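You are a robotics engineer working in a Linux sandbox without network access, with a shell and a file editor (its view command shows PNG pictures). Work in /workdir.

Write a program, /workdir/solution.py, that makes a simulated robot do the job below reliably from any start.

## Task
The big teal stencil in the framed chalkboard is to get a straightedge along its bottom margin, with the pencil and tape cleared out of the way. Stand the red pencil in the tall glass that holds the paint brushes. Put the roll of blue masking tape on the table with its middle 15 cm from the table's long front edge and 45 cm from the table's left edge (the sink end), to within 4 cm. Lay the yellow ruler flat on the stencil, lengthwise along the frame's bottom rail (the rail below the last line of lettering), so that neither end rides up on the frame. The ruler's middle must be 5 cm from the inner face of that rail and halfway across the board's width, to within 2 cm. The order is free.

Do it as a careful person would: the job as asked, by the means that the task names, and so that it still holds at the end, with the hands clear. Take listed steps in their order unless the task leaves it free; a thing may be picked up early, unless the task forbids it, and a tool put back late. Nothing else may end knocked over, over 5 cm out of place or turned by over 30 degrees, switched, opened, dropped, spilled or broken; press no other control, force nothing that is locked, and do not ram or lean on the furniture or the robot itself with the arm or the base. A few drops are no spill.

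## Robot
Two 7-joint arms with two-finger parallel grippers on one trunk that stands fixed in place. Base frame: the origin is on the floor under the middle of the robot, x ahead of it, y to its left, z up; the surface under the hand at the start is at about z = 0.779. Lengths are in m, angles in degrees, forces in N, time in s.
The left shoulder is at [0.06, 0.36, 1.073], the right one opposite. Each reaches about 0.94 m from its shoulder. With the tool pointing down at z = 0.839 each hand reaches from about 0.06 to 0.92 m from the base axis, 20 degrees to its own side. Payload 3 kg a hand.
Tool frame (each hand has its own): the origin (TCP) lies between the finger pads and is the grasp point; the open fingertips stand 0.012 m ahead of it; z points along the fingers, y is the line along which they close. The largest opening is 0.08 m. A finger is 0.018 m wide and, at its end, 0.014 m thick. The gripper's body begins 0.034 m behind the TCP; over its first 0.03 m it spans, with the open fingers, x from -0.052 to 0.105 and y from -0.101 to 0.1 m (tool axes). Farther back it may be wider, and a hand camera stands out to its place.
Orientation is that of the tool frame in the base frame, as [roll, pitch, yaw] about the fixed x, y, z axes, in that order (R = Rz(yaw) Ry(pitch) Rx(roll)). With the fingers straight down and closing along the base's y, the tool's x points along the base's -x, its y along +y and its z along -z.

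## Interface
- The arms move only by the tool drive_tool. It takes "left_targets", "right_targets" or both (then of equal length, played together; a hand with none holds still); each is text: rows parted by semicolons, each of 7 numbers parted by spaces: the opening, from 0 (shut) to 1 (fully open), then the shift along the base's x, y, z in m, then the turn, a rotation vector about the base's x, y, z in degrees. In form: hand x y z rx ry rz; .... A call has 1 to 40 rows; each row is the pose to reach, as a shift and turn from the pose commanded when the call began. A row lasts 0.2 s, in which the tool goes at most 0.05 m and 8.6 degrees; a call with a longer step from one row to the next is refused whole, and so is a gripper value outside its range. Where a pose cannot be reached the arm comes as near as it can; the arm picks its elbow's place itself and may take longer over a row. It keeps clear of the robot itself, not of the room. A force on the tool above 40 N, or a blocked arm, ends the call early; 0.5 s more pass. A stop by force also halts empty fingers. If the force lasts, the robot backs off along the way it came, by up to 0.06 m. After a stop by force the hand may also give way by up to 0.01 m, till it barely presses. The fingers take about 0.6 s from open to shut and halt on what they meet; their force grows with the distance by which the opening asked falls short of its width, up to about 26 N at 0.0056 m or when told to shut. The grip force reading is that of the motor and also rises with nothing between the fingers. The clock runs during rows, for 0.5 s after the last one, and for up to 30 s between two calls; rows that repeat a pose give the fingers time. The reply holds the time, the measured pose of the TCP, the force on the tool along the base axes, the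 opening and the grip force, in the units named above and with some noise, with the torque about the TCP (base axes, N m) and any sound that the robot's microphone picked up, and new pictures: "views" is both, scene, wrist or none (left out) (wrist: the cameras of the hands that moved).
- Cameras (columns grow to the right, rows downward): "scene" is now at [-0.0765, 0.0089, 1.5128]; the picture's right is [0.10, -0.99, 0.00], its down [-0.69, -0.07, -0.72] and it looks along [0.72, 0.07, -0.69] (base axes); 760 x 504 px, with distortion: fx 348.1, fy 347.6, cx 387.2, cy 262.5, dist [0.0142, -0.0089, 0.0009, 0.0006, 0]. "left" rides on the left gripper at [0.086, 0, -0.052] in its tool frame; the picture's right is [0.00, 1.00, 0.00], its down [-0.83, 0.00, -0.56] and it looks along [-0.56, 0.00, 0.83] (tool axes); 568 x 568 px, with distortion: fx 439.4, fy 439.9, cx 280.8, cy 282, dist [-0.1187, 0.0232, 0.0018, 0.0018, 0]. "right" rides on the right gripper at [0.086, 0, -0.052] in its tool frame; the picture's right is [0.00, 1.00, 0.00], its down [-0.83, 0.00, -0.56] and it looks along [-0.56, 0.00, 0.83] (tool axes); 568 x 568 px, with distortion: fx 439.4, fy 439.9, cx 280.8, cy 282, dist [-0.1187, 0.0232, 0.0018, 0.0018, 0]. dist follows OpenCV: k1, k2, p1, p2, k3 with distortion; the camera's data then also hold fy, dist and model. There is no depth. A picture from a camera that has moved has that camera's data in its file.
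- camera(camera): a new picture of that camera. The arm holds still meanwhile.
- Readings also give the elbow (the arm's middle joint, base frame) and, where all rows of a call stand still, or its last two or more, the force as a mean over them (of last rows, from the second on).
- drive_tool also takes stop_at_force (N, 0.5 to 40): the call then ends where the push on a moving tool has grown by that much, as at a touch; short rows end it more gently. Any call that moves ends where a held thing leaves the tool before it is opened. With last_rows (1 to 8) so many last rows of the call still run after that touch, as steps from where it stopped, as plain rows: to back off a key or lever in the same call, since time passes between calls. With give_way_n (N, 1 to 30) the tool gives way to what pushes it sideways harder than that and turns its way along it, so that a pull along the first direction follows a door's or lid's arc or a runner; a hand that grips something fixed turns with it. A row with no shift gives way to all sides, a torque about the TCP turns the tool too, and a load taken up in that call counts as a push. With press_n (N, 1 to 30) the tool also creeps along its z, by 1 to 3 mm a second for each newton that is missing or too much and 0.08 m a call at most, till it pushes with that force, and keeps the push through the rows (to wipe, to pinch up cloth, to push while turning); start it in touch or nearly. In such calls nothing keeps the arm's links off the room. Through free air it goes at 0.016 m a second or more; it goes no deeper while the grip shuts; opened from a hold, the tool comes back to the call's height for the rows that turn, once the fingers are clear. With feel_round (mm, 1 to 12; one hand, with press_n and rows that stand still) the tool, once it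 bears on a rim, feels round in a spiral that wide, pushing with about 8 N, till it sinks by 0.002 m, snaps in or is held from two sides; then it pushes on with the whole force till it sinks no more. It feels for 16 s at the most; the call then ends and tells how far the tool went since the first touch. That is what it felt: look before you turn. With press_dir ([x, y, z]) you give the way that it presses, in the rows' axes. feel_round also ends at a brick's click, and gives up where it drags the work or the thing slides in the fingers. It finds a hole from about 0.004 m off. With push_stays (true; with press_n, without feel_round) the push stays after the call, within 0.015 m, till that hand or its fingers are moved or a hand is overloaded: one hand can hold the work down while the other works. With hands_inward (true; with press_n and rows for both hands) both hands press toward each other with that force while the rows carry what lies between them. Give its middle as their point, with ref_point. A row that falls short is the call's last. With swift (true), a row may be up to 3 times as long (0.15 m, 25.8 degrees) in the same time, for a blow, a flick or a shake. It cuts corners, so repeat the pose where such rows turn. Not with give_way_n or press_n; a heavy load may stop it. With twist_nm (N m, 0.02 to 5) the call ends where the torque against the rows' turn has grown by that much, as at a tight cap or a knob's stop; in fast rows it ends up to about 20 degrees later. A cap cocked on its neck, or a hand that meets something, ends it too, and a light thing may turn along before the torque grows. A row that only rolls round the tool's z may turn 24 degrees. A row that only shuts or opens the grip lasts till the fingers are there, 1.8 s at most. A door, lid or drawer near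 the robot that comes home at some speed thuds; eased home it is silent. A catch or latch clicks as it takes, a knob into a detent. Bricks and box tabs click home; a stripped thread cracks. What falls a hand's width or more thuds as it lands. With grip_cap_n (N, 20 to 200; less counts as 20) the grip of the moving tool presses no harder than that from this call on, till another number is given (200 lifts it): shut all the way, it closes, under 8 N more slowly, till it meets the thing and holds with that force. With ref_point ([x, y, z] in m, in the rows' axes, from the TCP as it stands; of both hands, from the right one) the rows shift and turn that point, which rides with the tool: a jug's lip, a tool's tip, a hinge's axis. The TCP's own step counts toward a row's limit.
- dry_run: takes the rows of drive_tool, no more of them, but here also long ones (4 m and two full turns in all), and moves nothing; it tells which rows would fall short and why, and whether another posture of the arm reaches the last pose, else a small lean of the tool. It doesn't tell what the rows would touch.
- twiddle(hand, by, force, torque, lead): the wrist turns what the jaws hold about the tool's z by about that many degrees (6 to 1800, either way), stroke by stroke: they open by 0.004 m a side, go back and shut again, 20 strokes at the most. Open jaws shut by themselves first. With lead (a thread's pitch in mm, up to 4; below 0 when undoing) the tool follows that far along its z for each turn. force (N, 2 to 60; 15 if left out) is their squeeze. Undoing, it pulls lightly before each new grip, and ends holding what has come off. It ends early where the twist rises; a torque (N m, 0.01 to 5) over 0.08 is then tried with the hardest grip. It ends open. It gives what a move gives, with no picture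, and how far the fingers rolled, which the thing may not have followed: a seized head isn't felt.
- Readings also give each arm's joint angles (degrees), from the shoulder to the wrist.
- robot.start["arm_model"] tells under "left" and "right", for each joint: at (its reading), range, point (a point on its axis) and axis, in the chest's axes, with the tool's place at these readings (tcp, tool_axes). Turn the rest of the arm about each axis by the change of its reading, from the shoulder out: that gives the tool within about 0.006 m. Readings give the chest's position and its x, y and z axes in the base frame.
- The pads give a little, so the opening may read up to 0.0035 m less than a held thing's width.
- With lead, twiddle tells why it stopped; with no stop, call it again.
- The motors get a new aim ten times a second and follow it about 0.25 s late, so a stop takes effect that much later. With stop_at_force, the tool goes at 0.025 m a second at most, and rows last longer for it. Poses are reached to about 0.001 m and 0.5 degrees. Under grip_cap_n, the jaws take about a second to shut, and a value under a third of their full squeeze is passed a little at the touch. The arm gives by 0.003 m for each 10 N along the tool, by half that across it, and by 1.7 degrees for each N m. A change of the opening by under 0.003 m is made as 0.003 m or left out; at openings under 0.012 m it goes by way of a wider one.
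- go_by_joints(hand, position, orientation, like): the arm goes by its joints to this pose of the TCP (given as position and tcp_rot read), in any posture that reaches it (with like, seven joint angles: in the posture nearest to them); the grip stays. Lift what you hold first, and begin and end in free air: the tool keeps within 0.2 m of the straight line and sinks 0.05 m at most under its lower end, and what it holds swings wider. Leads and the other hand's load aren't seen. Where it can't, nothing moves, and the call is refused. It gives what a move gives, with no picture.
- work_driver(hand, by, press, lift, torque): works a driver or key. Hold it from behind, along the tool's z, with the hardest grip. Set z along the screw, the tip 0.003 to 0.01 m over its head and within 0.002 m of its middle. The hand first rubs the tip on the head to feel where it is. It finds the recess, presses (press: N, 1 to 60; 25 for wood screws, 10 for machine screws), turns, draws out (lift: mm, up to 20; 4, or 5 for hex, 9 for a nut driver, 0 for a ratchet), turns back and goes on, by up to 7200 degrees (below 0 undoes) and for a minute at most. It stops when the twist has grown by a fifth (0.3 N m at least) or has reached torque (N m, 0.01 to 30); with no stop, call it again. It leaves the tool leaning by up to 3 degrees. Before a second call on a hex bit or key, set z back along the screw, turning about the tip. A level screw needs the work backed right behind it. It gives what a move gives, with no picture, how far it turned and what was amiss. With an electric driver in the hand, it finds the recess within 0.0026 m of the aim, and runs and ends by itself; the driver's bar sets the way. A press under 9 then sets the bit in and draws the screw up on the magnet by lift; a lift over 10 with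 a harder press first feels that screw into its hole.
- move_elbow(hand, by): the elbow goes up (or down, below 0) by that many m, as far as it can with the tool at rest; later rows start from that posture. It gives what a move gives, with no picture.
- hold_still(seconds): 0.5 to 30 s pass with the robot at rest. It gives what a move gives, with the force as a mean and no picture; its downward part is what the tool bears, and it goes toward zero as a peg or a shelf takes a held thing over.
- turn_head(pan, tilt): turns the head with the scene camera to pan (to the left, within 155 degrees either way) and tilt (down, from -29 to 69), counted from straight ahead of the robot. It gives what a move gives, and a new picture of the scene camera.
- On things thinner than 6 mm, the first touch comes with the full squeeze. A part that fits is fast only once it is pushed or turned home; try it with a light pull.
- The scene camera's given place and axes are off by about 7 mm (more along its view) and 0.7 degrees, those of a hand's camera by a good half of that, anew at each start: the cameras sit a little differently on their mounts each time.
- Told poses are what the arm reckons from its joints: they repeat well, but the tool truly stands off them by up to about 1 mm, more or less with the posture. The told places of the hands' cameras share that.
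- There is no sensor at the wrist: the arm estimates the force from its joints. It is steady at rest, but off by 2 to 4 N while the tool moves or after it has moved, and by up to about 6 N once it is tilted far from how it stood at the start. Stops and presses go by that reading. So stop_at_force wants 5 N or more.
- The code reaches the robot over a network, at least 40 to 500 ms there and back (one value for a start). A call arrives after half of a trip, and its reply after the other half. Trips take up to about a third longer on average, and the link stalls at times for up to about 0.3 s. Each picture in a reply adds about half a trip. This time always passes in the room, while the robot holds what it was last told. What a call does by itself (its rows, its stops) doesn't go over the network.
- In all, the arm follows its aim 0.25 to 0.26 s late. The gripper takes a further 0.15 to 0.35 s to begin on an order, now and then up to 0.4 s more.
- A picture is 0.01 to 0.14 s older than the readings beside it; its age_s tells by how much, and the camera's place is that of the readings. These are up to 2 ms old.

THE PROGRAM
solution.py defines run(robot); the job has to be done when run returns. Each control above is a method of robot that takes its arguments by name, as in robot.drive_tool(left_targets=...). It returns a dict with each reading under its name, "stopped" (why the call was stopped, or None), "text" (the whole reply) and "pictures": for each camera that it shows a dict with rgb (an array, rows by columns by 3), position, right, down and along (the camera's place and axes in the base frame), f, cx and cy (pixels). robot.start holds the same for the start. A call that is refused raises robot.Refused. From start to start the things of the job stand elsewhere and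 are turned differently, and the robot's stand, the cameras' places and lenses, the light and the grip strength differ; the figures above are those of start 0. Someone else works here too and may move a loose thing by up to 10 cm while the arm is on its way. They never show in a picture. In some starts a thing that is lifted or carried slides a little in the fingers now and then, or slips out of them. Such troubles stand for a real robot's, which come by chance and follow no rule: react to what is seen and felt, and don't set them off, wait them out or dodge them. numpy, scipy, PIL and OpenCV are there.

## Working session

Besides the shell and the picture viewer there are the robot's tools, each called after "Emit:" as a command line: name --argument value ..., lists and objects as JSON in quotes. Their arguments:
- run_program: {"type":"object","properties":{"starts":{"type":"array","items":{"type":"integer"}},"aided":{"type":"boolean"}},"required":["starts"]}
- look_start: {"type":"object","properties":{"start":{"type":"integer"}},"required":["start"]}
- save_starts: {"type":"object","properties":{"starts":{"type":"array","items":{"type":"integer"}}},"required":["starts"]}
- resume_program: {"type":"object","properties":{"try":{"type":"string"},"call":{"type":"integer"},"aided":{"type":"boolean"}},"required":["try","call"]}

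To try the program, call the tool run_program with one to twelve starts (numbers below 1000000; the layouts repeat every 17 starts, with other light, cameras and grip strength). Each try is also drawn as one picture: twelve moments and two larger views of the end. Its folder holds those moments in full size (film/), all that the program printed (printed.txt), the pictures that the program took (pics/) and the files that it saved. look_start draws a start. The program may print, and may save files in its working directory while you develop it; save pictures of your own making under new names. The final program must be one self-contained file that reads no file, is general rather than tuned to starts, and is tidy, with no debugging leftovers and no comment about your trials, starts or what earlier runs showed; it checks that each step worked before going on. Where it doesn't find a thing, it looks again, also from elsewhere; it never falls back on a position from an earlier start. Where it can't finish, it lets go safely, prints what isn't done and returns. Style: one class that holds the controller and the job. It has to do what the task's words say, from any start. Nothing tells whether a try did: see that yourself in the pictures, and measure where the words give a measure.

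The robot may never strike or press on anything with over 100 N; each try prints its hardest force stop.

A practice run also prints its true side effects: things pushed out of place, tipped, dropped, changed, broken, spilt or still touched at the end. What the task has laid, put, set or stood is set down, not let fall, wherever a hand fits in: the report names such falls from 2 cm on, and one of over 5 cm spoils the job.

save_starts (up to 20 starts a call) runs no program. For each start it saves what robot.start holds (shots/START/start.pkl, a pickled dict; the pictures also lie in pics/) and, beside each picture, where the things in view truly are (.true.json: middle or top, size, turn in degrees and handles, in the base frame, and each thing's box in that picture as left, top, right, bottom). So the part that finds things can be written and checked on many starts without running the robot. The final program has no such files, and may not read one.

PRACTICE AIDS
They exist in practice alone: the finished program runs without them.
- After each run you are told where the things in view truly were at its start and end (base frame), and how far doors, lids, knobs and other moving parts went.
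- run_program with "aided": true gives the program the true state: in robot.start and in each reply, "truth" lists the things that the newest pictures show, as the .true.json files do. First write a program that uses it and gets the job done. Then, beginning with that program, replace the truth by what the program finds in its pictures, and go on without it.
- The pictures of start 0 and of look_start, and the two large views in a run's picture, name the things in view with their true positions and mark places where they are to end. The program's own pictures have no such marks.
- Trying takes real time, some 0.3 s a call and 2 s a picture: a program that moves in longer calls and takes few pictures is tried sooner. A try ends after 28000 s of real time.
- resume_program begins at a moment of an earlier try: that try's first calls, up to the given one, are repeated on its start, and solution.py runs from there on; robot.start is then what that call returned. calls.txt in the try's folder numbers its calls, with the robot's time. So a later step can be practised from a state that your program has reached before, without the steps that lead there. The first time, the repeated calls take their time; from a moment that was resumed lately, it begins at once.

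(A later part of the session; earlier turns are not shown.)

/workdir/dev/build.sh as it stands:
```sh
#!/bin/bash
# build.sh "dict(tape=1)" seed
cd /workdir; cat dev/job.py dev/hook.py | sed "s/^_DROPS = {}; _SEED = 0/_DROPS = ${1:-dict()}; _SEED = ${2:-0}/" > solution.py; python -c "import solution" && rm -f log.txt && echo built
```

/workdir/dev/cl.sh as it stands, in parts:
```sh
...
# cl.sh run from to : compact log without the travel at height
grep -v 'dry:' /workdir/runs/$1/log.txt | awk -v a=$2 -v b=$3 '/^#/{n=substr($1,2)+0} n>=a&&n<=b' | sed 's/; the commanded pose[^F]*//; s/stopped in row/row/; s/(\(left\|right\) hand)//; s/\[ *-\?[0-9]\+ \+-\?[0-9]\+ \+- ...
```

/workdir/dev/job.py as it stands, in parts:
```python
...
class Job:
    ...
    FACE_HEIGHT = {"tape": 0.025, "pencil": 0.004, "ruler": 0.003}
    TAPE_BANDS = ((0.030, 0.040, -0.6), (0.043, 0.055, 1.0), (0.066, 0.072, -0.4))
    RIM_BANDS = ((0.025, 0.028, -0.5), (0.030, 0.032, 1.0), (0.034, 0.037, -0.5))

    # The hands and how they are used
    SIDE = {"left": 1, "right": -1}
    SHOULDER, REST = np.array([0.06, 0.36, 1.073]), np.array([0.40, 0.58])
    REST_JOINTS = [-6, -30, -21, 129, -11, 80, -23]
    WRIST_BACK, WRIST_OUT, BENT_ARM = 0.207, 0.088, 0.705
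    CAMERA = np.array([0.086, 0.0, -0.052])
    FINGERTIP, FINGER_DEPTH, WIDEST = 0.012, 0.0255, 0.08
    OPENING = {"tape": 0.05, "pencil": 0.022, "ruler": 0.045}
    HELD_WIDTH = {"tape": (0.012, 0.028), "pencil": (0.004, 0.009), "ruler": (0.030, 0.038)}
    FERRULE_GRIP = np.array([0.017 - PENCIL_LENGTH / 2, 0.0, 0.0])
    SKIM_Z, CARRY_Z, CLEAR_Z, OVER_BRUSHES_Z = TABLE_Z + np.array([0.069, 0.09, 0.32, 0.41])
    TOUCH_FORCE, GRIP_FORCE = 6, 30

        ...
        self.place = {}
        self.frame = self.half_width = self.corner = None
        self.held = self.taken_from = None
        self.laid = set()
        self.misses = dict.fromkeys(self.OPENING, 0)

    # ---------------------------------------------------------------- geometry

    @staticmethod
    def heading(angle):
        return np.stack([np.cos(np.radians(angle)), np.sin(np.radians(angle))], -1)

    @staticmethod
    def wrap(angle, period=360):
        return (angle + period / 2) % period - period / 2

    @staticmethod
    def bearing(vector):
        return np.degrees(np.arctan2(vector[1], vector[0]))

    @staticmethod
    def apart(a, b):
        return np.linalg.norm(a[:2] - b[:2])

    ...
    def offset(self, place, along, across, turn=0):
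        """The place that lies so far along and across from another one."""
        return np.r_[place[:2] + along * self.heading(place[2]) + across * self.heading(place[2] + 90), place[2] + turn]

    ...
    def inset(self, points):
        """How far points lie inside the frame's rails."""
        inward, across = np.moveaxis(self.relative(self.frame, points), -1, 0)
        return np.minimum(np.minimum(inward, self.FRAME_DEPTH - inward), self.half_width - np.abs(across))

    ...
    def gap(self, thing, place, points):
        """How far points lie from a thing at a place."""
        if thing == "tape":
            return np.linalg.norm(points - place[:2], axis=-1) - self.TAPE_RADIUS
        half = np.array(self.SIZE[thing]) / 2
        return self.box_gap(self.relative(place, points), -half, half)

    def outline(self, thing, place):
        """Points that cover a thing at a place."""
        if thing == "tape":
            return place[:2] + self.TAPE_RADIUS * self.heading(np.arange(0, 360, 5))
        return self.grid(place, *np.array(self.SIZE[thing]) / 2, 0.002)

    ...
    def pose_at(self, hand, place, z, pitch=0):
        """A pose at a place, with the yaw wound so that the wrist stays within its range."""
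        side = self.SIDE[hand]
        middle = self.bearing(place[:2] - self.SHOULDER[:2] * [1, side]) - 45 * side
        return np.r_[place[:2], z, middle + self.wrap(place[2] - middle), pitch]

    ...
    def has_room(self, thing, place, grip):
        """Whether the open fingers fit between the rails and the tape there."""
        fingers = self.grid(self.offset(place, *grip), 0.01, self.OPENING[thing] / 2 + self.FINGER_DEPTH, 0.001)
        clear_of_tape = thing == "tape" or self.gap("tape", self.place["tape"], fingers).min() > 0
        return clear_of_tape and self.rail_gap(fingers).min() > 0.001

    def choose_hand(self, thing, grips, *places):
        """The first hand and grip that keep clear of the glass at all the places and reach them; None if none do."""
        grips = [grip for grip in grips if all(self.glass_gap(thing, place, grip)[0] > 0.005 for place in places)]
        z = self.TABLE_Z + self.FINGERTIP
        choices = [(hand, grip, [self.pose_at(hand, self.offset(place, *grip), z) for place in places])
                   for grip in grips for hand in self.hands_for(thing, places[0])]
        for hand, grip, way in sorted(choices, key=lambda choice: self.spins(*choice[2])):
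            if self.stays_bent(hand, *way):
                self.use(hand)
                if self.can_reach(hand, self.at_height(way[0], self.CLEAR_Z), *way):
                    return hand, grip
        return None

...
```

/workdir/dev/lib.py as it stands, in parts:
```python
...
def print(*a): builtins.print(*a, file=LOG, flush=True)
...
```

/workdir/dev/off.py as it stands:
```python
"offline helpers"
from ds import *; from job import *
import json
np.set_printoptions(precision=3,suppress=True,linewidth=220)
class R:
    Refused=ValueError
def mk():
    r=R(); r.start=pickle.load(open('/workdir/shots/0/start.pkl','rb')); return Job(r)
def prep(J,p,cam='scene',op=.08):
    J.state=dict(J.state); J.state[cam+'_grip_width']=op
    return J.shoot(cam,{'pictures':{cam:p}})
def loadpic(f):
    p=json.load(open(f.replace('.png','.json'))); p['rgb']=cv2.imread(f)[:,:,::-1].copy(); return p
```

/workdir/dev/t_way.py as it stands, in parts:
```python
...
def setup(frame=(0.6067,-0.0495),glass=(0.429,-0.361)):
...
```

```bash
cd /workdir; for s in 130 147 181 198; do echo "== $s"; grep -n -B4 -A2 "SETBACK.*stopped" runs/020_start$s/log.txt | cut -c1-250; grep -n "SETBACK\|choose_hand\|MOVED\|draw_clear" runs/020_start$s/log.txt | cut -c1-130; done
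```

```text
== 130
44:>> choose_hand ('left', array([-0.   , -0.047,  0.   ]))
82:>> choose_hand ('right', array([-0.069,  0.   ,  0.   ]))
95:SETBACK do_pencil RuntimeError('the pencil slipped out of the fingers') t 132.5
109:>> choose_hand ('right', array([-0.069,  0.   ,  0.   ]))
145:>> choose_hand ('right', array([0, 0, 0]))
147:   MOVED ruler [0.308, -0.197, 0.78] -> [0.309, -0.225, 0.78] -85.0 0 t 213.8
149:   MOVED ruler [0.309, -0.225, 0.78] -> [0.309, -0.255, 0.78] -85.0 0 t 213.8
177:>> choose_hand ('right', array([0, 0, 0]))
189:SETBACK do_ruler RuntimeError('the ruler slipped out of the fingers') t 279.1
196:>> choose_hand ('right', array([0, 0, 0]))
206:SETBACK do_ruler RuntimeError('the ruler slipped out of the fingers') t 309.9
212:>> choose_hand ('left', array([-0.03,  0.  ,  0.  ]))
== 147
47:>> choose_hand ('left', array([-0.   , -0.047,  0.   ]))
85:>> choose_hand ('right', array([-0.069,  0.   ,  0.   ]))
121:>> choose_hand ('right', array([0, 0, 0]))
== 181
44:>> choose_hand ('left', array([-0.   , -0.047,  0.   ]))
54:   MOVED masking tape [0.7, 0.02, 0.801] -> [0.704, 0.018, 0.801] -94.0 0 t 82.0
84:>> choose_hand ('right', array([-0.069,  0.   ,  0.   ]))
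120:>> choose_hand ('right', array([0, 0, 0]))
131:SETBACK do_ruler RuntimeError('the ruler slipped out of the fingers') t 191.6
141:>> choose_hand None
143:>> choose_hand ('right', array([ 0.    ,  0.    , 89.8052]))
149:   MOVED ruler [0.651, -0.162, 0.79] -> [0.681, -0.162, 0.79] -90.0 180 t 226.9
152:>> draw_clear ruler
163:>> choose_hand ('right', array([0, 0, 0]))
174:SETBACK do_ruler RuntimeError('the ruler slipped out of the fingers') t 259.5
181:>> choose_hand ('right', array([0, 0, 0]))
== 198
47:>> choose_hand ('left', array([-0.   , -0.047,  0.   ]))
58:SETBACK do_tape RuntimeError('the tape slipped out of the fingers') t 102.3
67:>> choose_hand ('left', array([-0.   , -0.047,  0.   ]))
80:SETBACK do_tape RuntimeError('the tape slipped out of the fingers') t 136.4
86:>> choose_hand ('left', array([-0.   , -0.047,  0.   ]))
124:>> choose_hand ('right', array([-0.069,  0.   ,  0.   ]))
137:SETBACK do_pencil RuntimeError('the pencil slipped out of the fingers') t 214.3
151:>> choose_hand ('right', array([-0.069,  0.   ,  0.   ]))
187:>> choose_hand ('right', array([0, 0, 0]))
197:SETBACK do_ruler RuntimeError('the ruler slipped out of the fingers') t 325.1
205:>> choose_hand ('right', array([0, 0, 0]))
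215:SETBACK do_ruler RuntimeError('the ruler slipped out of the fingers') t 366.5
222:>> choose_hand ('right', array([0, 0, 0]))
233:SETBACK do_ruler RuntimeError('the ruler slipped out of the fingers') t 406.4
241:>> choose_hand ('right', array([0, 0, 0]))
```

```bash
cd /workdir; for s in 130 147 181 198; do echo "== $s"; grep -n "stopped in row\|stopped" runs/020_start$s/log.txt | grep -v TOUCH | cut -c1-250;  grep -n -i "force" runs/020_start$s/calls.txt | grep -v stop_at_force | head -5 | cut -c1-200; done; ls runs/020_start147; sed -n 1,5p runs/020_start147/calls.txt | cut -c1-200; cat runs/020_start147/printed.txt
```

```text
== 130
94:#98 132.5 r [ 0.6549 -0.1078  1.0639] stopped in row 6 (right hand): the held thing left the tool; the commanded pose  F [0.7, 0.2, -0.9] w 0.0 [ 33  18 -12  96   4  66  91] rel [-0.0672  0.0007  0.2708] -70.0 50
153:#146 219.0 r [ 0.3037 -0.1975  0.7914] stopped in row 6 (right hand): the force on the tool passed its limit at 40 N (t F [-0.3, -1.4, 2.0] w 0.0451 [ 35   5   1 173   6   1 114] 
188:#180 279.1 r [ 0.6589 -0.101   0.8092] stopped in row 7 (right hand): the held thing left the tool; the commanded pose  F [-0.5, 0.5, -0.5] w 0.025 [ 28  39  -4 103   4  39 111] rel [0.0001 0.0002 0.0192] -90.0 0
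205:#196 309.9 r [ 0.6591 -0.101   0.8348] stopped in row 2 (right hand): the held thing left the tool; the commanded pose  F [0.0, 0.2, -0.8] w 0.025 [ 28  36  -5 104   4  40 111] rel [ 0.0001 -0.0042  0.0448] -91.0 0
== 147
129:#127 226.3 r [ 0.3084 -0.1975  0.7914] stopped in row 1 (right hand): the force on the tool passed its limit at 40 N (t F [-0.6, 0.0, 0.3] w 0.0331 [-52 -35 109 164  85  33  62] 
== 181
126:#124 182.6 r [ 0.3083 -0.1989  0.7915] stopped in row 6 (right hand): the force on the tool passed its limit at 40 N (t F [-2.2, -0.8, 1.3] w 0.045 [ 37   6  -1 172   9   2 112] 
130:#128 191.6 r [ 0.6602 -0.1466  0.849 ] stopped in row 11 (right hand): the held thing left the tool; the commanded pose F [-0.7, -0.1, -0.3] w 0.013 [ 74  60 -65 103  63  62  75] rel [-0.0164 -0.0103  0.059 ] -90.0 180
173:#168 259.5 r [ 0.6593 -0.1015  0.8494] stopped in row 2 (right hand): the held thing left the tool; the commanded pose  F [-1.3, -0.5, -0.5] w 0.0173 [ 22  34   1 104  -1  42 115] rel [-0.0114  0.0047  0.0594] -90.0 180
== 198
57:#67 102.3 l [ 0.4652 -0.0277  0.8748] stopped in row 8 (left hand): the held thing left the tool; the commanded pose i F [-1.9, 0.0, 0.1] w 0.0 [ 35  19   9 125  -5  36  47] rel [-0.0498  0.0049  0.0828] -77.0 1
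79:#88 136.4 l [0.421  0.1876 0.8747] stopped in row 8 (left hand): the held thing left the tool; the commanded pose i F [1.0, 0.1, 1.0] w 0.0 [ 31  -2  -6 156  -1  25  26] rel [-0.0096  0.0053  0.0838] -74.0 0
136:#138 214.3 r [ 0.6569 -0.1073  0.8795] stopped in row 1 (right hand): the held thing left the tool; the commanded pose  F [1.4, -0.9, 0.5] w 0.0 [ 32  31 -10 105   7  45  89] rel [-0.0618  0.0015  0.0875] -69.0 9
195:#187 321.0 r [ 0.3056 -0.2003  0.7917] stopped in row 3 (right hand): the force on the tool passed its limit at 44 N (t F [0.9, -1.2, 1.5] w 0.0332 [ 39   5  -3 173   8   2 112] 
196:#188 325.1 r [ 0.3056 -0.1999  0.8488] stopped in row 3 (right hand): the held thing left the tool; the commanded pose  F [0.4, -1.8, 0.5] w 0.0232 [149  45 -95 168  74  47  70] rel [0.0029 0.0005 0.0688] -86.0 0
214:#205 366.5 r [ 0.305  -0.1986  0.8232] stopped in row 2 (right hand): the held thing left the tool; the commanded pose  F [1.4, -0.5, 0.4] w 0.0 [-30 -10  77 172  43  14  90] rel [0.0014 0.002  0.0432] -86.0 0
232:#223 406.4 r [ 0.6597 -0.1011  0.8483] stopped in row 12 (right hand): the held thing left the tool; the commanded pose F [0.9, -1.4, 0.8] w 0.0232 [-116  -47  133  101   42   51   88] rel [ 0.0023 -0.001   0.0583] -90.0 0
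calls.txt
end.pkl
film
film.png
log.txt
pics
printed.txt
solution.py
1 0.3 s dry_run
2 4.3 s drive_tool
3 4.7 s dry_run
4 7.1 s drive_tool
5 8.5 s turn_head
```

```bash
cd /workdir; sed -n 48,135p runs/020_start147/log.txt | grep -v "dry:\|picture\|see glass" | sed 's/; the commanded pose[^F]*//; s/stopped in row/row/' | cut -c1-170
```

```text
#59 91.3 l [ 0.7031 -0.027   1.0985]  F [0.0, -1.9, 0.5] w 0.05 [ 23  44  15  51 -11  87  35] 
#60 94.3 l [ 0.7019 -0.0282  0.8507]  F [0.7, -1.2, -0.8] w 0.05 [ 22  52  13  73 -12  56  37] 
>> see_close tape reach 0 sure 1.81 [0.7009 0.019  0.    ] err [ 0.9 -1. ] ang -90.0
#62 97.9 l [ 0.7012 -0.0277  0.8073]  F [1.1, -1.1, 0.2] w 0.05 [ 23  56  12  72 -12  52  37] 
#63 99.2 l [ 0.7008 -0.028   0.8046]  F [-1.4, -1.8, 0.8] w 0.05 [ 23  57  12  72 -12  53  37] 
>> lower None
#64 100.2 l [ 0.7008 -0.028   0.8047]  F [-0.3, -1.8, -0.2] w 0.05 [ 23  56  12  72 -12  53  37] 
#65 101.3 l [ 0.7007 -0.0279  0.8057]  F [-0.1, -1.5, -0.8] w 0.05 [ 23  57  12  72 -12  53  37] 
#66 103.3 l [ 0.7007 -0.028   0.8057]  F [-0.1, -1.6, -0.8] w 0.0188 [ 23  57  12  72 -12  53  37] 
#67 104.9 l [ 0.7007 -0.0278  0.8735]  F [0.9, -1.0, -1.7] w 0.0188 [ 22  50  13  73 -11  58  37] rel [0.0004 0.0468 0.0043] -90.0 1
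#69 109.1 l [0.4096 0.2008 0.8242]  F [1.1, -1.9, -1.8] w 0.0188 [ 12   6  11 159  -5  16  28] rel [0.0007 0.0462 0.0044] -91.0 0
#70 111.4 l [0.4101 0.2003 0.8047] row 7 (left hand): TOUCHF [0.2, -1.4, 1.1] w 0.0186 [ 14  10   9 158  -8  12  31] rel [0.0002 0.0467 0.0129] -91.0 0
#71 112.7 l [0.4101 0.2007 0.8046] row 2 (left hand): TOUCHF [0.7, -2.0, 0.6] w 0.0186 [ 13  10  10 158  -8  12  30] rel [0.0002 0.0463 0.0124] -91.0 0
>> lower 0.8046
#72 113.8 l [0.4103 0.2009 0.8056]  F [1.1, -0.8, -1.5] w 0.0186 [ 13  10  10 158  -7  12  30] rel [0.0004 0.0461 0.0134] -91.0 0
#73 114.8 l [0.4102 0.2004 0.8064]  F [0.4, -1.4, -1.6] w 0.0186 [ 14  10   9 158  -8  12  30] rel [0.0004 0.0466 0.0126] -91.0 0
#74 116.9 l [0.4101 0.2004 0.8064]  F [0.5, -1.3, -0.8] w 0.0496 [ 14  10   9 158  -8  12  31] 
#75 118.4 l [0.41   0.2009 0.8689]  F [-0.4, -1.3, 0.0] w 0.0496 [ 12  -3  13 159   1  24  24] 
>> do_tape False
#76 120.4 l [0.4101 0.2013 1.099 ]  F [0.4, -1.4, 0.7] w 0.0496 [ 14 -31  10 144   6  66  19] 
#78 122.6 l [0.4659 0.2479 1.099 ]  F [0.3, 0.7, 0.4] w 0.0796 [ 10  -8   3 121   6  91  12] 
>> see tape reach 0.25 sure 3.32 [0.41  0.247 0.   ] err [ 0. -0.] ang -91.0
>> do_tape True
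#81 126.4 l [0.3995 0.5795 1.1889]  F [-0.2, -1.3, -1.7] w 0.0796 [ -6 -30 -21 129 -11  80 -23] 
#83 129.6 r [ 0.5357 -0.4416  1.0998]  F [0.1, 0.2, -0.5] w 0.08 [  9   4 -18 108  -2  94  -8] 
>> see_eraser False
#86 133.8 r [ 0.6709 -0.0812  1.0984]  F [-0.2, -0.5, -0.9] w 0.08 [26 22 -2 85  0 74 24] 
>> see pencil reach 0.25 sure 1.84 [  0.6812  -0.1694 -70.    ] err [0.2 0.6] ang -70.0
#89 137.4 r [ 0.6678 -0.1693  1.0988]  F [-0.7, -1.1, 1.2] w 0.08 [19 23 -4 82  5 87 15] 
>> see pencil reach 0.25 sure 1.81 [  0.68    -0.1685 -70.    ] err [-1.   1.5] ang -70.0
>> see_free_side 102
>> choose_hand ('right', array([-0.069,  0.   ,  0.   ]))
#92 142.6 r [ 0.6571 -0.1045  1.0996]  F [0.2, -0.6, -0.8] w 0.0217 [31 17 -9 91  3 72 91] 
#93 145.1 r [ 0.6555 -0.1032  0.8503]  F [0.8, -0.5, -0.3] w 0.0217 [ 32  34 -10 105   8  42  88] 
>> see_close pencil reach 0 sure 1.98 [  0.6811  -0.1715 -70.    ] err [ 0.1 -1.5] ang -70.0
#95 148.7 r [ 0.6578 -0.1064  0.8074]  F [0.3, -0.2, 0.9] w 0.0217 [ 31  39  -8 104   9  38  88] 
#96 151.6 r [ 0.6584 -0.1062  0.8019] row 10 (right hand): TOUCHF [0.9, -0.9, 0.5] w 0.0217 [ 31  40  -8 103   9  38  87] 
>> lower 0.8019
#97 152.6 r [ 0.6582 -0.1062  0.8019]  F [0.5, -0.6, 0.7] w 0.0217 [ 31  40  -9 104   9  37  88] 
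#98 153.7 r [ 0.6577 -0.1063  0.8031]  F [0.4, -0.3, -1.0] w 0.0217 [ 31  40  -9 103   9  38  87] 
#99 155.6 r [ 0.6577 -0.1064  0.803 ]  F [0.1, -0.4, -1.0] w 0.0067 [ 31  40  -8 103   9  38  87] 
#100 157.0 r [ 0.6575 -0.1071  0.8704]  F [0.1, 0.4, -0.7] w 0.0067 [ 32  32 -10 105   8  44  88] rel [-0.0671  0.0007  0.0104] -70.0 12
#101 159.8 r [ 0.658  -0.1068  1.0985]  F [0.1, 0.4, 0.7] w 0.0067 [ 33  17 -11  92   4  71  91] rel [-0.0686  0.0006  0.0104] -70.0 12
>> choose_side 102 free 102 off 0
#103 167.1 r [ 0.4668 -0.367   1.1391]  F [0.0, -0.6, -0.4] w 0.0068 [ 26 -29 -12 139 -37  75 -75] rel [-0.0675 -0.0002  0.0109] 102.0 34
#105 171.9 r [ 0.4746 -0.4185  1.1   ]  F [-0.8, 1.9, -1.4] w 0.0068 [ 16 -10   6 149 -82  96 -42] rel [-0.068  -0.0015  0.011 ] -110.0 91
#106 179.9 r [ 0.4754 -0.4186  0.9598]  F [-0.8, 1.1, 0.0] w 0.0068 [ 16  12   6 146 -82  95 -22] rel [-0.0679 -0.0012  0.0106] -77.0 91
#107 183.5 r [ 0.4756 -0.4184  0.9477] row 13 (right hand): TOUCHF [-0.6, 1.8, 0.9] w 0.0068 [ 16  14   6 145 -82  95 -20] rel [-0.0687 -0.001   0.0103] -71.0 90
>> lower 0.9477
   now pencil [0.479, -0.428, 0.879] -> [0.476, -0.422, 0.879] -61.0 95 t 185.3
#108 185.3 r [ 0.4756 -0.4184  0.9476]  F [-0.6, 1.9, 0.8] w 0.0158 [ 16  14   6 145 -82  95 -20] 
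#109 187.8 r [ 0.4755 -0.4184  1.0991]  F [-0.5, 0.9, -3.5] w 0.0158 [ 16 -10   7 149 -81  96 -42] 
#110 191.8 r [ 0.4648 -0.3662  1.1391]  F [0.9, -1.9, 1.0] w 0.0158 [ 28 -31 -24 136 -13  73 -91] 
>> do_pencil False
#112 196.1 r [ 0.5359 -0.4403  1.0985]  F [-0.4, 1.1, 0.7] w 0.0796 [ 11   4 -20 108  -2  94  -8] 
>> see_eraser True
>> do_pencil True
#115 199.5 r [ 0.4001 -0.5806  1.1886]  F [0.7, 0.7, 0.4] w 0.0796 [  3 -33 -28 129 -15  81 -19] 
#117 204.7 l [ 0.3645 -0.1969  1.098 ]  F [-0.3, -1.1, 0.1] w 0.0796 [30 28 33 81  7 88 60] 
>> see ruler reach 0.25 sure 2.34 [  0.3081  -0.1971 -85.    ] err [ 0.1 -0.1] ang -85.0
#120 211.3 l [0.3992 0.579  1.1899]  F [-0.1, -1.5, -0.4] w 0.0796 [ -7 -30 -21 129 -10  80 -24] 
>> choose_hand ('right', array([0, 0, 0]))
#122 215.2 r [ 0.3078 -0.1967  1.0993]  F [0.3, -0.2, 0.9] w 0.0446 [ -2 -55  28 155  23  78  95] 
#123 217.5 r [ 0.3079 -0.1973  0.8418]  F [-0.1, -1.1, 1.4] w 0.0446 [ -8 -13  52 173  34  18  96] 
>> see_close ruler reach 0 sure 2.80 [  0.3081  -0.1971 -85.    ] err [ 0.1 -0.1] ang -85.0
#125 222.6 r [ 0.3081 -0.1968  0.7962]  F [-0.6, 0.4, 1.6] w 0.0446 [-50 -35 107 164  84  33  62] 
#126 224.9 r [ 0.3087 -0.1976  0.7912] row 7 (right hand): TOUCHF [1.0, 0.1, 1.3] w 0.0446 [-52 -35 109 164  85  33  61] 
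>> lower 0.7912
#127 226.3 r [ 0.3084 -0.1975  0.7914] row 1 (right hand): the force on the tool passed its limit at 40 N (t F [-0.6, 0.0, 0.3] w 0.0331 [-52 -35 109 164  85  33  62] 
#128 227.7 r [ 0.3087 -0.1974  0.8486]  F [0.6, -0.5, -1.5] w 0.0331 [-30 -37  83 168  69  40  73] rel [0.0004 0.0004 0.0106] -85.0 0
#130 231.4 r [ 0.6608 -0.1002  0.8482]  F [-0.5, -1.7, -0.4] w 0.0331 [-106  -58  119   99   58   60   81] rel [0.0002 0.0002 0.0112] -90.0 0
#131 234.2 r [ 0.6608 -0.1014  0.8093]  F [1.2, 0.1, 1.2] w 0.0331 [-108  -61  122   98   61   58   80] rel [0.0004 0.0002 0.0113] -90.0 0
#132 237.3 r [ 0.6607 -0.0997  0.8011] row 11 (right hand): TOUCHF [0.9, -0.4, 1.5] w 0.0331 [-108  -62  122   98   62   58   80] rel [0.0007 0.0003 0.0111] -90.0 0
>> lower 0.8011
#133 238.3 r [ 0.6608 -0.0998  0.8022]  F [-0.1, 0.3, 0.0] w 0.0331 [-109  -62  122   97   62   58   80] rel [0.0008 0.0003 0.0112] -90.0 0
```

```bash
cd /workdir; python - <<'E'
import glob,re,numpy as np,collections
rows=[]
for f in sorted(glob.glob('runs/01[679]_*/log.txt')+glob.glob('runs/020_*/log.txt')):
    for l in open(f):
        m=re.match(r'#(\d+) \S+ ([lr]) \[(.*?)\] (.*)F \[.*?\] w \S+ \[(.*?)\]',l)
        if not m: continue
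        p=np.array(m.group(3).split(),float); j=np.array(m.group(5).split(),float)
        if p[2]<.815:
            s=1 if m.group(2)=='l' else -1
            rows.append((np.hypot(p[0]-.06,p[1]-.36*s)-.088,m.group(2),p,j,'limit' in m.group(4),f[5:-8]))
for lo,hi in zip([0,.21,.22,.23,.24,.25,.26,.28,.3,.35,.45],[.21,.22,.23,.24,.25,.26,.28,.3,.35,.45,1]):
    r=[x for x in rows if lo<=x[0]<hi]
    if r:
        J=np.array([x[3] for x in r])
        print(lo,hi,len(r),'runs',len({x[5] for x in r}),'hands',collections.Counter(x[1] for x in r),'max|j3|',np.abs(J[:,2]).max(),'j4',J[:,3].max(),'j6min',J[:,5].min(),'limit',sum(x[4] for x in r))
E
```

```text
0 0.21 53 runs 11 hands Counter({'r': 53}) max|j3| 140.0 j4 174.0 j6min 1.0 limit 4
0.22 0.23 6 runs 1 hands Counter({'l': 6}) max|j3| 7.0 j4 170.0 j6min 5.0 limit 0
0.23 0.24 56 runs 11 hands Counter({'l': 56}) max|j3| 10.0 j4 169.0 j6min 5.0 limit 0
0.25 0.26 9 runs 2 hands Counter({'l': 9}) max|j3| 18.0 j4 166.0 j6min 7.0 limit 0
0.26 0.28 38 runs 8 hands Counter({'l': 38}) max|j3| 12.0 j4 162.0 j6min 9.0 limit 0
0.28 0.3 60 runs 12 hands Counter({'l': 57, 'r': 3}) max|j3| 137.0 j4 160.0 j6min 9.0 limit 0
0.3 0.35 104 runs 16 hands Counter({'l': 79, 'r': 25}) max|j3| 135.0 j4 157.0 j6min 11.0 limit 0
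0.35 0.45 82 runs 20 hands Counter({'l': 68, 'r': 14}) max|j3| 118.0 j4 147.0 j6min 15.0 limit 0
0.45 1 801 runs 42 hands Counter({'r': 425, 'l': 376}) max|j3| 135.0 j4 126.0 j6min 26.0 limit 1
```

```bash
cd /workdir; grep -H -B3 "passed its limit" runs/01[679]_*/log.txt | sed 's/runs.//; s/.log.txt//; s/stopped in row/row/' | cut -c1-210; cd dev; python - <<'E'
s=open('job.py').read()
old='''    @staticmethod
    def spins(*way):
        """Whether the hand has to turn the long way round between the poses."""
        return any(abs(b[3] - a[3]) > 180 for a, b in zip(way, way[1:]))
'''
new=old+'''
    def is_awkward(self, hand, *way):
        """Whether the hand has to spin, or to work so near its shoulder that the arm folds up and twists."""
        shoulder = self.SHOULDER * [1, self.SIDE[hand], 1]
        return self.spins(*way) or any(self.apart(pose, shoulder) < self.WRIST_OUT + self.FOLDED_ARM for pose in way)
'''
assert s.count(old)==1; s=s.replace(old,new)
old="key=lambda choice: self.spins(*choice[2])"
assert s.count(old)==1; s=s.replace(old,"key=lambda choice: self.is_awkward(choice[0], *choice[2])")
old="WRIST_BACK, WRIST_OUT, BENT_ARM = 0.207, 0.088, 0.705"
assert s.count(old)==1; s=s.replace(old,"WRIST_BACK, WRIST_OUT, BENT_ARM, FOLDED_ARM = 0.207, 0.088, 0.705, 0.225")
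old='''"""The first hand and grip that keep clear of the glass at all the places and reach them; None if none do."""'''
assert s.count(old)==1; s=s.replace(old,'''"""The handiest hand and grip that keep clear of the glass at the places and reach them; None if none do."""''')
open('job.py','w').write(s)
E
awk 'length>120' job.py | wc -l
cat > t_way2.py <<'E'
from t_way import *
import collections
rng=np.random.default_rng(0)
L=[(0.656,-.05,(0.413,-0.467),(0.435,-0.083)),(0.556,-.05,(0.38,-0.21),(0.251,-0.029)),(0.556,-.05,(0.462,-0.461),(0.246,-0.011)),(0.606,-.1,(0.424,-0.361),(0.348,-0.059)),(0.556,-.05,(0.247,-0.082),(0.469,0.145)),(0.606,-.1,(0.33,-0.459),(0.365,-0.119)),(0.656,-.1,(0.544,-0.514),(0.543,-0.141)),(0.656,-.1,(0.368,-0.315),(0.525,-0.061)),(0.606,-.1,(0.482,-0.442),(0.308,-0.197)),(0.606,-.05,(0.448,-0.348),(0.299,-0.146)),(0.606,-.05,(0.492,-0.301),(0.293,0.068)),(0.556,-.1,(0.327,-0.328),(0.403,0.008))]
for fx,fy,g,r in L:
    J=setup((fx,fy),g); goal=J.offset(J.offset(J.frame,.05,0,-90),0,.004); C=collections.Counter()
    for i in range(200):
        d=rng.uniform(.04,.1)*J.heading(rng.uniform(0,360))*(i>0); p=np.r_[r+d,-85]
        if J.gap('ruler',p,np.array(g))<.04 or J.inset(J.outline('ruler',p)).max()>-.017: continue
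        grips=[q for q in J.grips('ruler',p) if J.has_room('ruler',p,q) and J.has_room('ruler',goal,q)]
        c=J.choose_hand('ruler',grips,p,goal)
        k=None if not c else (c[0][0],float(c[1][0]),int(c[1][2]),bool(J.is_awkward(c[0],*[J.pose_at(c[0],J.offset(q,*c[1]),.79) for q in (p,goal)])))
        if i==0: first=k
        C[k]+=1
    print(fx,fy,r,first,dict(C))
E
python t_way2.py
```

```text
016_start19-#190 314.2 l [ 0.6107 -0.0507  0.8025]  F [-1.9, -0.5, 0.2] w 0.045 [ 12  50  29  92 -30  47 -34] 
016_start19-#191 315.2 l [ 0.6106 -0.0505  0.8033]  F [-0.9, -1.2, 0.6] w 0.045 [ 12  50  29  92 -30  47 -34] 
016_start19-   MOVED ruler [0.61, -0.05, 0.79] -> [0.611, -0.051, 0.801] -88.0 141 t 317.2
016_start19:#192 317.2 l [ 0.6099 -0.05    0.8024] row 3 (left hand): the force on the tool passed its limit at 46 N (th F [-1.3, 0.5, 2.3] w 0.0252 [ 12  49  29  92 -31  46 -34] 
0
0.656 -0.05 (0.435, -0.083) ('r', 0.0, 0, False) {('r', 0.0, 0, False): 200}
0.556 -0.05 (0.251, -0.029) ('l', 0.0, 0, False) {('l', 0.0, 0, False): 178, ('l', -0.03, 0, False): 12, ('l', -0.06, 0, False): 1}
0.556 -0.05 (0.246, -0.011) ('l', 0.0, 0, False) {('l', 0.0, 0, False): 200}
0.606 -0.1 (0.348, -0.059) ('r', 0.0, 0, False) {('r', 0.0, 0, False): 132, ('r', 0.0, 180, False): 68}
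0.556 -0.05 (0.469, 0.145) ('l', 0.0, 0, False) {('l', 0.0, 0, False): 121, None: 2, ('l', -0.12, 0, False): 11, ('l', -0.09, 0, False): 1, ('l', -0.03, 0, False): 6, ('l', -0.06, 0, False): 3}
0.606 -0.1 (0.365, -0.119) ('r', 0.0, 0, False) {('r', 0.0, 0, False): 178, ('r', 0.0, 180, False): 11, ('l', -0.03, 0, False): 11}
0.656 -0.1 (0.543, -0.141) ('r', 0.0, 0, False) {('r', 0.0, 0, False): 159, ('r', -0.06, 0, False): 4, None: 13, ('l', -0.09, 0, False): 4, ('l', -0.12, 0, False): 4, ('r', -0.03, 0, False): 2}
0.656 -0.1 (0.525, -0.061) ('r', 0.0, 0, False) {('r', 0.0, 0, False): 182, ('l', -0.09, 0, False): 2, ('l', -0.12, 0, False): 3, None: 4, ('r', -0.03, 0, False): 1, ('r', -0.06, 0, False): 2}
0.606 -0.1 (0.308, -0.197) ('l', -0.03, 0, False) {('l', -0.03, 0, False): 116, ('r', 0.0, 0, False): 82, ('r', 0.0, 180, False): 1, ('r', -0.03, 0, False): 1}
0.606 -0.05 (0.299, -0.146) ('l', 0.0, 0, False) {('l', 0.0, 0, False): 199}
0.606 -0.05 (0.293, 0.068) ('l', 0.0, 0, False) {('l', 0.0, 0, False): 177, ('r', 0.0, 180, False): 23}
0.556 -0.1 (0.403, 0.008) ('l', 0.0, 0, False) {('l', 0.0, 0, False): 192, ('l', -0.12, 0, False): 2, ('l', -0.09, 0, False): 3, ('l', -0.06, 0, False): 1, ('l', -0.03, 0, False): 1, None: 1}
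```

```bash
cd /workdir; dev/build.sh; python -c "print([(s,s%17) for s in (130,147,181,198,3,20,37,54,13,30,12,7)])"
```

```text
built
[(130, 11), (147, 11), (181, 11), (198, 11), (3, 3), (20, 3), (37, 3), (54, 3), (13, 13), (30, 13), (12, 12), (7, 7)]
```

Emit:
run_program --starts '[130,147,181,198,3,54,71,13,64,12]' --aided true

```text
start 130: the program ran to its end; ended at 295 s after 187 calls; force stops 0; side effects: none; picture: runs/021_start130/film.png
truly, at the start (base frame, m): pencil middle [0.681, -0.17, 0.792], turned -70.0 degrees; tall glass middle [0.482, -0.442, 0.854], turned -169.0 degrees; masking tape middle [0.7, 0.02, 0.801], turned -90.0 degrees; wooden table leaf top [0.41, -0.13, 0.779], turned -90.0 degrees; ruler middle [0.308, -0.197, 0.78], turned -85.0 degrees; screen transfer middle [0.753, -0.1, 0.789], its own corners [[0.606, 0.129, 0.789], [0.606, -0.328, 0.789], [0.9, -0.328, 0.789], [0.9, 0.129, 0.789]], 99% lying open; art brush middle [0.464, -0.452, 0.905], turned -150.0 degrees; art brush middle [0.498, -0.454, 0.903], turned -74.0 degrees; art brush middle [0.489, -0.463, 0.905], turned -71.0 degrees; art brush middle [0.472, -0.461, 0.905], turned -119.0 degrees; red paste jar middle [0.664, -0.403, 0.802], turned 5.0 degrees; red paste lid middle [0.633, -0.481, 0.788], turned -90.0 degrees; yellow paste jar middle [0.738, -0.398, 0.802], turned 5.0 degrees
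truly, at the end (base frame, m): pencil middle [0.482, -0.423, 0.879], turned -99.0 degrees; tall glass middle [0.482, -0.442, 0.854], turned -168.0 degrees; masking tape middle [0.41, 0.248, 0.791], turned -89.0 degrees; wooden table leaf top [0.41, -0.13, 0.779], turned -90.0 degrees; ruler middle [0.659, -0.101, 0.79], turned -90.0 degrees; screen transfer middle [0.754, -0.101, 0.789], its own corners [[0.606, 0.127, 0.789], [0.608, -0.33, 0.789], [0.902, -0.329, 0.789], [0.9, 0.128, 0.789]], 100% lying open; art brush middle [0.472, -0.461, 0.905], turned -119.0 degrees; art brush middle [0.464, -0.452, 0.905], turned -150.0 degrees; art brush middle [0.489, -0.463, 0.905], turned -71.0 degrees; art brush middle [0.498, -0.454, 0.903], turned -74.0 degrees

start 147: the program ran to its end; ended at 359 s after 216 calls; force stops 0; side effects: none; picture: runs/021_start147/film.png
truly, at the start (base frame, m): pencil middle [0.681, -0.17, 0.792], turned -70.0 degrees; tall glass middle [0.482, -0.442, 0.854], turned -169.0 degrees; masking tape middle [0.7, 0.02, 0.801], turned -90.0 degrees; wooden table leaf top [0.41, -0.13, 0.779], turned -90.0 degrees; ruler middle [0.308, -0.197, 0.78], turned -85.0 degrees; screen transfer middle [0.753, -0.1, 0.789], its own corners [[0.606, 0.129, 0.789], [0.606, -0.328, 0.789], [0.9, -0.328, 0.789], [0.9, 0.129, 0.789]], 99% lying open; art brush middle [0.498, -0.454, 0.903], turned -74.0 degrees; art brush middle [0.464, -0.452, 0.905], turned -150.0 degrees; art brush middle [0.489, -0.463, 0.905], turned -71.0 degrees; art brush middle [0.472, -0.461, 0.905], turned -119.0 degrees
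truly, at the end (base frame, m): pencil middle [0.481, -0.423, 0.878], turned -97.0 degrees; tall glass middle [0.482, -0.442, 0.854], turned -168.0 degrees; masking tape middle [0.402, 0.249, 0.791], turned -105.0 degrees; wooden table leaf top [0.41, -0.13, 0.779], turned -90.0 degrees; ruler middle [0.659, -0.1, 0.79], turned -90.0 degrees; screen transfer middle [0.753, -0.1, 0.789], its own corners [[0.606, 0.129, 0.789], [0.606, -0.328, 0.789], [0.9, -0.328, 0.789], [0.9, 0.129, 0.789]], 99% lying open; art brush middle [0.472, -0.461, 0.905], turned -119.0 degrees; art brush middle [0.464, -0.452, 0.905], turned -150.0 degrees; art brush middle [0.489, -0.463, 0.905], turned -71.0 degrees; art brush middle [0.498, -0.454, 0.903], turned -74.0 degrees

start 181: the program ran to its end; ended at 214 s after 151 calls; force stops 0; side effects: none; picture: runs/021_start181/film.png
truly, at the start (base frame, m): pencil middle [0.681, -0.17, 0.792], turned -70.0 degrees; tall glass middle [0.482, -0.442, 0.854], turned -169.0 degrees; masking tape middle [0.7, 0.02, 0.801], turned -90.0 degrees; wooden table leaf top [0.41, -0.13, 0.779], turned -90.0 degrees; ruler middle [0.308, -0.197, 0.78], turned -85.0 degrees; screen transfer middle [0.753, -0.1, 0.789], its own corners [[0.606, 0.129, 0.789], [0.606, -0.328, 0.789], [0.9, -0.328, 0.789], [0.9, 0.129, 0.789]], 99% lying open; art brush middle [0.464, -0.452, 0.905], turned -150.0 degrees; art brush middle [0.498, -0.454, 0.903], turned -74.0 degrees; art brush middle [0.472, -0.461, 0.905], turned -119.0 degrees; art brush middle [0.489, -0.463, 0.905], turned -71.0 degrees
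truly, at the end (base frame, m): pencil middle [0.483, -0.424, 0.878], turned -100.0 degrees; tall glass middle [0.482, -0.442, 0.854], turned -169.0 degrees; masking tape middle [0.417, 0.248, 0.791], turned -96.0 degrees; wooden table leaf top [0.41, -0.13, 0.779], turned -90.0 degrees; ruler middle [0.66, -0.101, 0.79], turned -90.0 degrees; screen transfer middle [0.753, -0.1, 0.789], its own corners [[0.606, 0.129, 0.789], [0.606, -0.328, 0.789], [0.9, -0.328, 0.789], [0.9, 0.129, 0.789]], 99% lying open; art brush middle [0.472, -0.461, 0.905], turned -119.0 degrees; art brush middle [0.464, -0.452, 0.905], turned -150.0 degrees; art brush middle [0.489, -0.463, 0.905], turned -71.0 degrees; art brush middle [0.498, -0.454, 0.903], turned -74.0 degrees

start 198: the program ran to its end; ended at 435 s after 252 calls; force stops 0; side effects: none; picture: runs/021_start198/film.png
truly, at the start (base frame, m): pencil middle [0.681, -0.17, 0.792], turned -70.0 degrees; tall glass middle [0.482, -0.442, 0.854], turned -169.0 degrees; masking tape middle [0.7, 0.02, 0.801], turned -90.0 degrees; wooden table leaf top [0.41, -0.13, 0.779], turned -90.0 degrees; ruler middle [0.308, -0.197, 0.78], turned -85.0 degrees; screen transfer middle [0.753, -0.1, 0.789], its own corners [[0.606, 0.128, 0.789], [0.606, -0.329, 0.789], [0.9, -0.329, 0.789], [0.9, 0.128, 0.789]], 99% lying open; art brush middle [0.464, -0.452, 0.905], turned -150.0 degrees; art brush middle [0.472, -0.461, 0.905], turned -119.0 degrees; art brush middle [0.489, -0.463, 0.905], turned -71.0 degrees; art brush middle [0.498, -0.454, 0.903], turned -74.0 degrees
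truly, at the end (base frame, m): pencil middle [0.474, -0.445, 0.878], turned 63.0 degrees; tall glass middle [0.482, -0.442, 0.854], turned -169.0 degrees; masking tape middle [0.417, 0.249, 0.791], turned -90.0 degrees; wooden table leaf top [0.41, -0.13, 0.779], turned -90.0 degrees; ruler middle [0.66, -0.101, 0.79], turned -90.0 degrees; screen transfer middle [0.755, -0.101, 0.789], its own corners [[0.606, 0.127, 0.789], [0.609, -0.33, 0.789], [0.903, -0.329, 0.789], [0.9, 0.128, 0.789]], 100% lying open; art brush middle [0.473, -0.462, 0.905], turned -114.0 degrees; art brush middle [0.464, -0.452, 0.905], turned -150.0 degrees; art brush middle [0.489, -0.463, 0.905], turned -71.0 degrees; art brush middle [0.498, -0.454, 0.903], turned -74.0 degrees

start 3: the program ran to its end; ended at 334 s after 222 calls; force stops 0; side effects: none; picture: runs/021_start3/film.png
truly, at the start (base frame, m): pencil middle [0.681, -0.17, 0.792], turned -70.0 degrees; tall glass middle [0.424, -0.361, 0.854], turned -163.0 degrees; masking tape middle [0.7, 0.02, 0.801], turned -90.0 degrees; wooden table leaf top [0.41, -0.13, 0.779], turned -90.0 degrees; ruler middle [0.348, -0.059, 0.78], turned -85.0 degrees; screen transfer middle [0.753, -0.1, 0.789], its own corners [[0.606, 0.129, 0.789], [0.606, -0.328, 0.789], [0.9, -0.328, 0.789], [0.9, 0.129, 0.789]], 99% lying open; art brush middle [0.441, -0.371, 0.903], turned -69.0 degrees; art brush middle [0.433, -0.381, 0.905], turned -65.0 degrees; art brush middle [0.416, -0.381, 0.905], turned -113.0 degrees; art brush middle [0.407, -0.373, 0.905], turned -145.0 degrees; red paste jar middle [0.664, -0.403, 0.802], turned 5.0 degrees
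truly, at the end (base frame, m): pencil middle [0.426, -0.341, 0.879], turned -109.0 degrees; tall glass middle [0.424, -0.361, 0.854], turned -163.0 degrees; masking tape middle [0.41, 0.247, 0.791], turned -90.0 degrees; wooden table leaf top [0.41, -0.13, 0.779], turned -90.0 degrees; ruler middle [0.659, -0.1, 0.79], turned -90.0 degrees; screen transfer middle [0.753, -0.1, 0.789], its own corners [[0.606, 0.129, 0.789], [0.606, -0.328, 0.789], [0.9, -0.328, 0.789], [0.9, 0.129, 0.789]], 99% lying open; art brush middle [0.416, -0.381, 0.905], turned -113.0 degrees; art brush middle [0.433, -0.381, 0.905], turned -65.0 degrees; art brush middle [0.407, -0.373, 0.905], turned -145.0 degrees; art brush middle [0.441, -0.371, 0.903], turned -69.0 degrees

start 54: the program ran to its end; ended at 246 s after 154 calls; force stops 0; side effects: none; picture: runs/021_start54/film.png
truly, at the start (base frame, m): pencil middle [0.681, -0.17, 0.792], turned -70.0 degrees; tall glass middle [0.424, -0.361, 0.854], turned -163.0 degrees; masking tape middle [0.7, 0.02, 0.801], turned -90.0 degrees; wooden table leaf top [0.41, -0.13, 0.779], turned -90.0 degrees; ruler middle [0.348, -0.059, 0.78], turned -85.0 degrees; screen transfer middle [0.753, -0.1, 0.789], its own corners [[0.606, 0.128, 0.789], [0.606, -0.329, 0.789], [0.9, -0.329, 0.789], [0.9, 0.128, 0.789]], 99% lying open; art brush middle [0.407, -0.373, 0.905], turned -145.0 degrees; art brush middle [0.441, -0.371, 0.903], turned -69.0 degrees; art brush middle [0.433, -0.381, 0.905], turned -65.0 degrees; art brush middle [0.415, -0.381, 0.905], turned -113.0 degrees
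truly, at the end (base frame, m): pencil middle [0.417, -0.365, 0.878], turned 65.0 degrees; tall glass middle [0.424, -0.361, 0.854], turned -163.0 degrees; masking tape middle [0.403, 0.246, 0.791], turned -89.0 degrees; wooden table leaf top [0.41, -0.13, 0.779], turned -90.0 degrees; ruler middle [0.66, -0.103, 0.79], turned -90.0 degrees; screen transfer middle [0.753, -0.1, 0.789], its own corners [[0.606, 0.128, 0.789], [0.606, -0.329, 0.789], [0.9, -0.329, 0.789], [0.9, 0.128, 0.789]], 99% lying open; art brush middle [0.416, -0.381, 0.905], turned -108.0 degrees; art brush middle [0.433, -0.381, 0.905], turned -65.0 degrees; art brush middle [0.407, -0.373, 0.905], turned -145.0 degrees; art brush middle [0.441, -0.371, 0.903], turned -69.0 degrees

start 71: the program ran to its end; ended at 287 s after 176 calls; force stops 0; side effects: none; picture: runs/021_start71/film.png
truly, at the start (base frame, m): pencil middle [0.681, -0.17, 0.792], turned -70.0 degrees; tall glass middle [0.424, -0.361, 0.854], turned -163.0 degrees; masking tape middle [0.7, 0.02, 0.801], turned -90.0 degrees; wooden table leaf top [0.41, -0.13, 0.779], turned -90.0 degrees; ruler middle [0.348, -0.059, 0.78], turned -85.0 degrees; screen transfer middle [0.753, -0.1, 0.789], its own corners [[0.606, 0.128, 0.789], [0.606, -0.329, 0.789], [0.9, -0.329, 0.789], [0.9, 0.128, 0.789]], 99% lying open; art brush middle [0.441, -0.371, 0.903], turned -69.0 degrees; art brush middle [0.433, -0.381, 0.905], turned -65.0 degrees; art brush middle [0.407, -0.373, 0.905], turned -145.0 degrees; art brush middle [0.415, -0.381, 0.905], turned -113.0 degrees
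truly, at the end (base frame, m): pencil middle [0.416, -0.346, 0.878], turned -64.0 degrees; tall glass middle [0.424, -0.361, 0.854], turned -163.0 degrees; masking tape middle [0.408, 0.248, 0.791], turned -84.0 degrees; wooden table leaf top [0.41, -0.13, 0.779], turned -90.0 degrees; ruler middle [0.659, -0.102, 0.79], turned -89.0 degrees; screen transfer middle [0.753, -0.1, 0.789], its own corners [[0.606, 0.128, 0.789], [0.606, -0.329, 0.789], [0.9, -0.329, 0.789], [0.9, 0.128, 0.789]], 99% lying open; art brush middle [0.415, -0.381, 0.905], turned -114.0 degrees; art brush middle [0.433, -0.381, 0.905], turned -65.0 degrees; art brush middle [0.407, -0.373, 0.905], turned -145.0 degrees; art brush middle [0.441, -0.371, 0.903], turned -69.0 degrees

start 13: the program ran to its end; ended at 456 s after 331 calls; force stops 0; side effects: none; picture: runs/021_start13/film.png
truly, at the start (base frame, m): pencil middle [0.681, -0.12, 0.792], turned -70.0 degrees; tall glass middle [0.492, -0.301, 0.854], turned 166.0 degrees; masking tape middle [0.7, 0.07, 0.801], turned -90.0 degrees; wooden table leaf top [0.41, -0.08, 0.779], turned -90.0 degrees; ruler middle [0.293, 0.068, 0.78], turned -85.0 degrees; screen transfer middle [0.753, -0.05, 0.789], its own corners [[0.606, 0.178, 0.789], [0.606, -0.279, 0.789], [0.9, -0.279, 0.789], [0.9, 0.178, 0.789]], 99% lying open; art brush middle [0.471, -0.302, 0.905], turned -176.0 degrees; art brush middle [0.474, -0.314, 0.905], turned -145.0 degrees; art brush middle [0.501, -0.319, 0.903], turned -100.0 degrees; art brush middle [0.489, -0.323, 0.905], turned -97.0 degrees
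truly, at the end (base frame, m): tall glass middle [0.492, -0.301, 0.854], turned 166.0 degrees; masking tape middle [0.406, 0.301, 0.791], turned -115.0 degrees; wooden table leaf top [0.41, -0.08, 0.779], turned -90.0 degrees; ruler middle [0.66, -0.052, 0.79], turned -90.0 degrees; screen transfer middle [0.753, -0.05, 0.789], its own corners [[0.606, 0.178, 0.789], [0.606, -0.279, 0.789], [0.9, -0.279, 0.789], [0.9, 0.178, 0.789]], 99% lying open; art brush middle [0.489, -0.323, 0.905], turned -97.0 degrees; art brush middle [0.475, -0.314, 0.905], turned -142.0 degrees; art brush middle [0.501, -0.319, 0.903], turned -100.0 degrees; art brush middle [0.471, -0.302, 0.905], turned -176.0 degrees

start 64: the program ran to its end; ended at 322 s after 222 calls; force stops 0; side effects: none; picture: runs/021_start64/film.png
truly, at the start (base frame, m): pencil middle [0.681, -0.12, 0.792], turned -70.0 degrees; tall glass middle [0.492, -0.301, 0.854], turned 166.0 degrees; masking tape middle [0.7, 0.07, 0.801], turned -90.0 degrees; wooden table leaf top [0.41, -0.08, 0.779], turned -90.0 degrees; ruler middle [0.293, 0.068, 0.78], turned -85.0 degrees; screen transfer middle [0.753, -0.05, 0.789], its own corners [[0.606, 0.178, 0.789], [0.606, -0.279, 0.789], [0.9, -0.279, 0.789], [0.9, 0.178, 0.789]], 99% lying open; art brush middle [0.471, -0.302, 0.905], turned -176.0 degrees; art brush middle [0.501, -0.319, 0.903], turned -100.0 degrees; art brush middle [0.474, -0.314, 0.905], turned -145.0 degrees; art brush middle [0.489, -0.323, 0.905], turned -97.0 degrees
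truly, at the end (base frame, m): pencil middle [0.503, -0.286, 0.879], turned -136.0 degrees; tall glass middle [0.492, -0.301, 0.854], turned 166.0 degrees; masking tape middle [0.412, 0.299, 0.791], turned -75.0 degrees; wooden table leaf top [0.41, -0.08, 0.779], turned -90.0 degrees; ruler middle [0.66, -0.051, 0.79], turned -90.0 degrees; screen transfer middle [0.753, -0.05, 0.789], its own corners [[0.606, 0.178, 0.789], [0.606, -0.279, 0.789], [0.9, -0.279, 0.789], [0.9, 0.178, 0.789]], 99% lying open; art brush middle [0.489, -0.323, 0.905], turned -97.0 degrees; art brush middle [0.474, -0.314, 0.905], turned -145.0 degrees; art brush middle [0.501, -0.319, 0.903], turned -100.0 degrees; art brush middle [0.471, -0.302, 0.905], turned -176.0 degrees

start 12: the program ran to its end; ended at 208 s after 151 calls; force stops 0; side effects: none; picture: runs/021_start12/film.png
truly, at the start (base frame, m): pencil middle [0.681, -0.12, 0.792], turned -70.0 degrees; tall glass middle [0.448, -0.348, 0.854], turned 21.0 degrees; masking tape middle [0.7, 0.07, 0.801], turned -90.0 degrees; wooden table leaf top [0.41, -0.08, 0.779], turned -90.0 degrees; ruler middle [0.299, -0.146, 0.78], turned -85.0 degrees; screen transfer middle [0.753, -0.05, 0.789], its own corners [[0.606, 0.178, 0.789], [0.606, -0.279, 0.789], [0.9, -0.279, 0.789], [0.9, 0.178, 0.789]], 99% lying open; art brush middle [0.464, -0.335, 0.905], turned 39.0 degrees; art brush middle [0.455, -0.328, 0.905], turned 70.0 degrees; art brush middle [0.437, -0.329, 0.905], turned 118.0 degrees; art brush middle [0.43, -0.339, 0.903], turned 115.0 degrees; red paste jar middle [0.664, -0.353, 0.802], turned 5.0 degrees; yellow paste jar middle [0.738, -0.348, 0.802], turned 5.0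 degrees; red paste lid middle [0.633, -0.431, 0.788], turned -90.0 degrees
truly, at the end (base frame, m): pencil middle [0.45, -0.36, 0.879], turned 120.0 degrees; tall glass middle [0.448, -0.348, 0.854], turned 21.0 degrees; masking tape middle [0.41, 0.299, 0.791], turned -90.0 degrees; wooden table leaf top [0.41, -0.08, 0.779], turned -90.0 degrees; ruler middle [0.66, -0.052, 0.79], turned -90.0 degrees; screen transfer middle [0.753, -0.05, 0.789], its own corners [[0.606, 0.178, 0.789], [0.606, -0.279, 0.789], [0.9, -0.279, 0.789], [0.9, 0.178, 0.789]], 99% lying open; art brush middle [0.43, -0.339, 0.903], turned 115.0 degrees; art brush middle [0.437, -0.329, 0.905], turned 118.0 degrees; art brush middle [0.464, -0.335, 0.905], turned 39.0 degrees; art brush middle [0.455, -0.328, 0.905], turned 70.0 degrees
```

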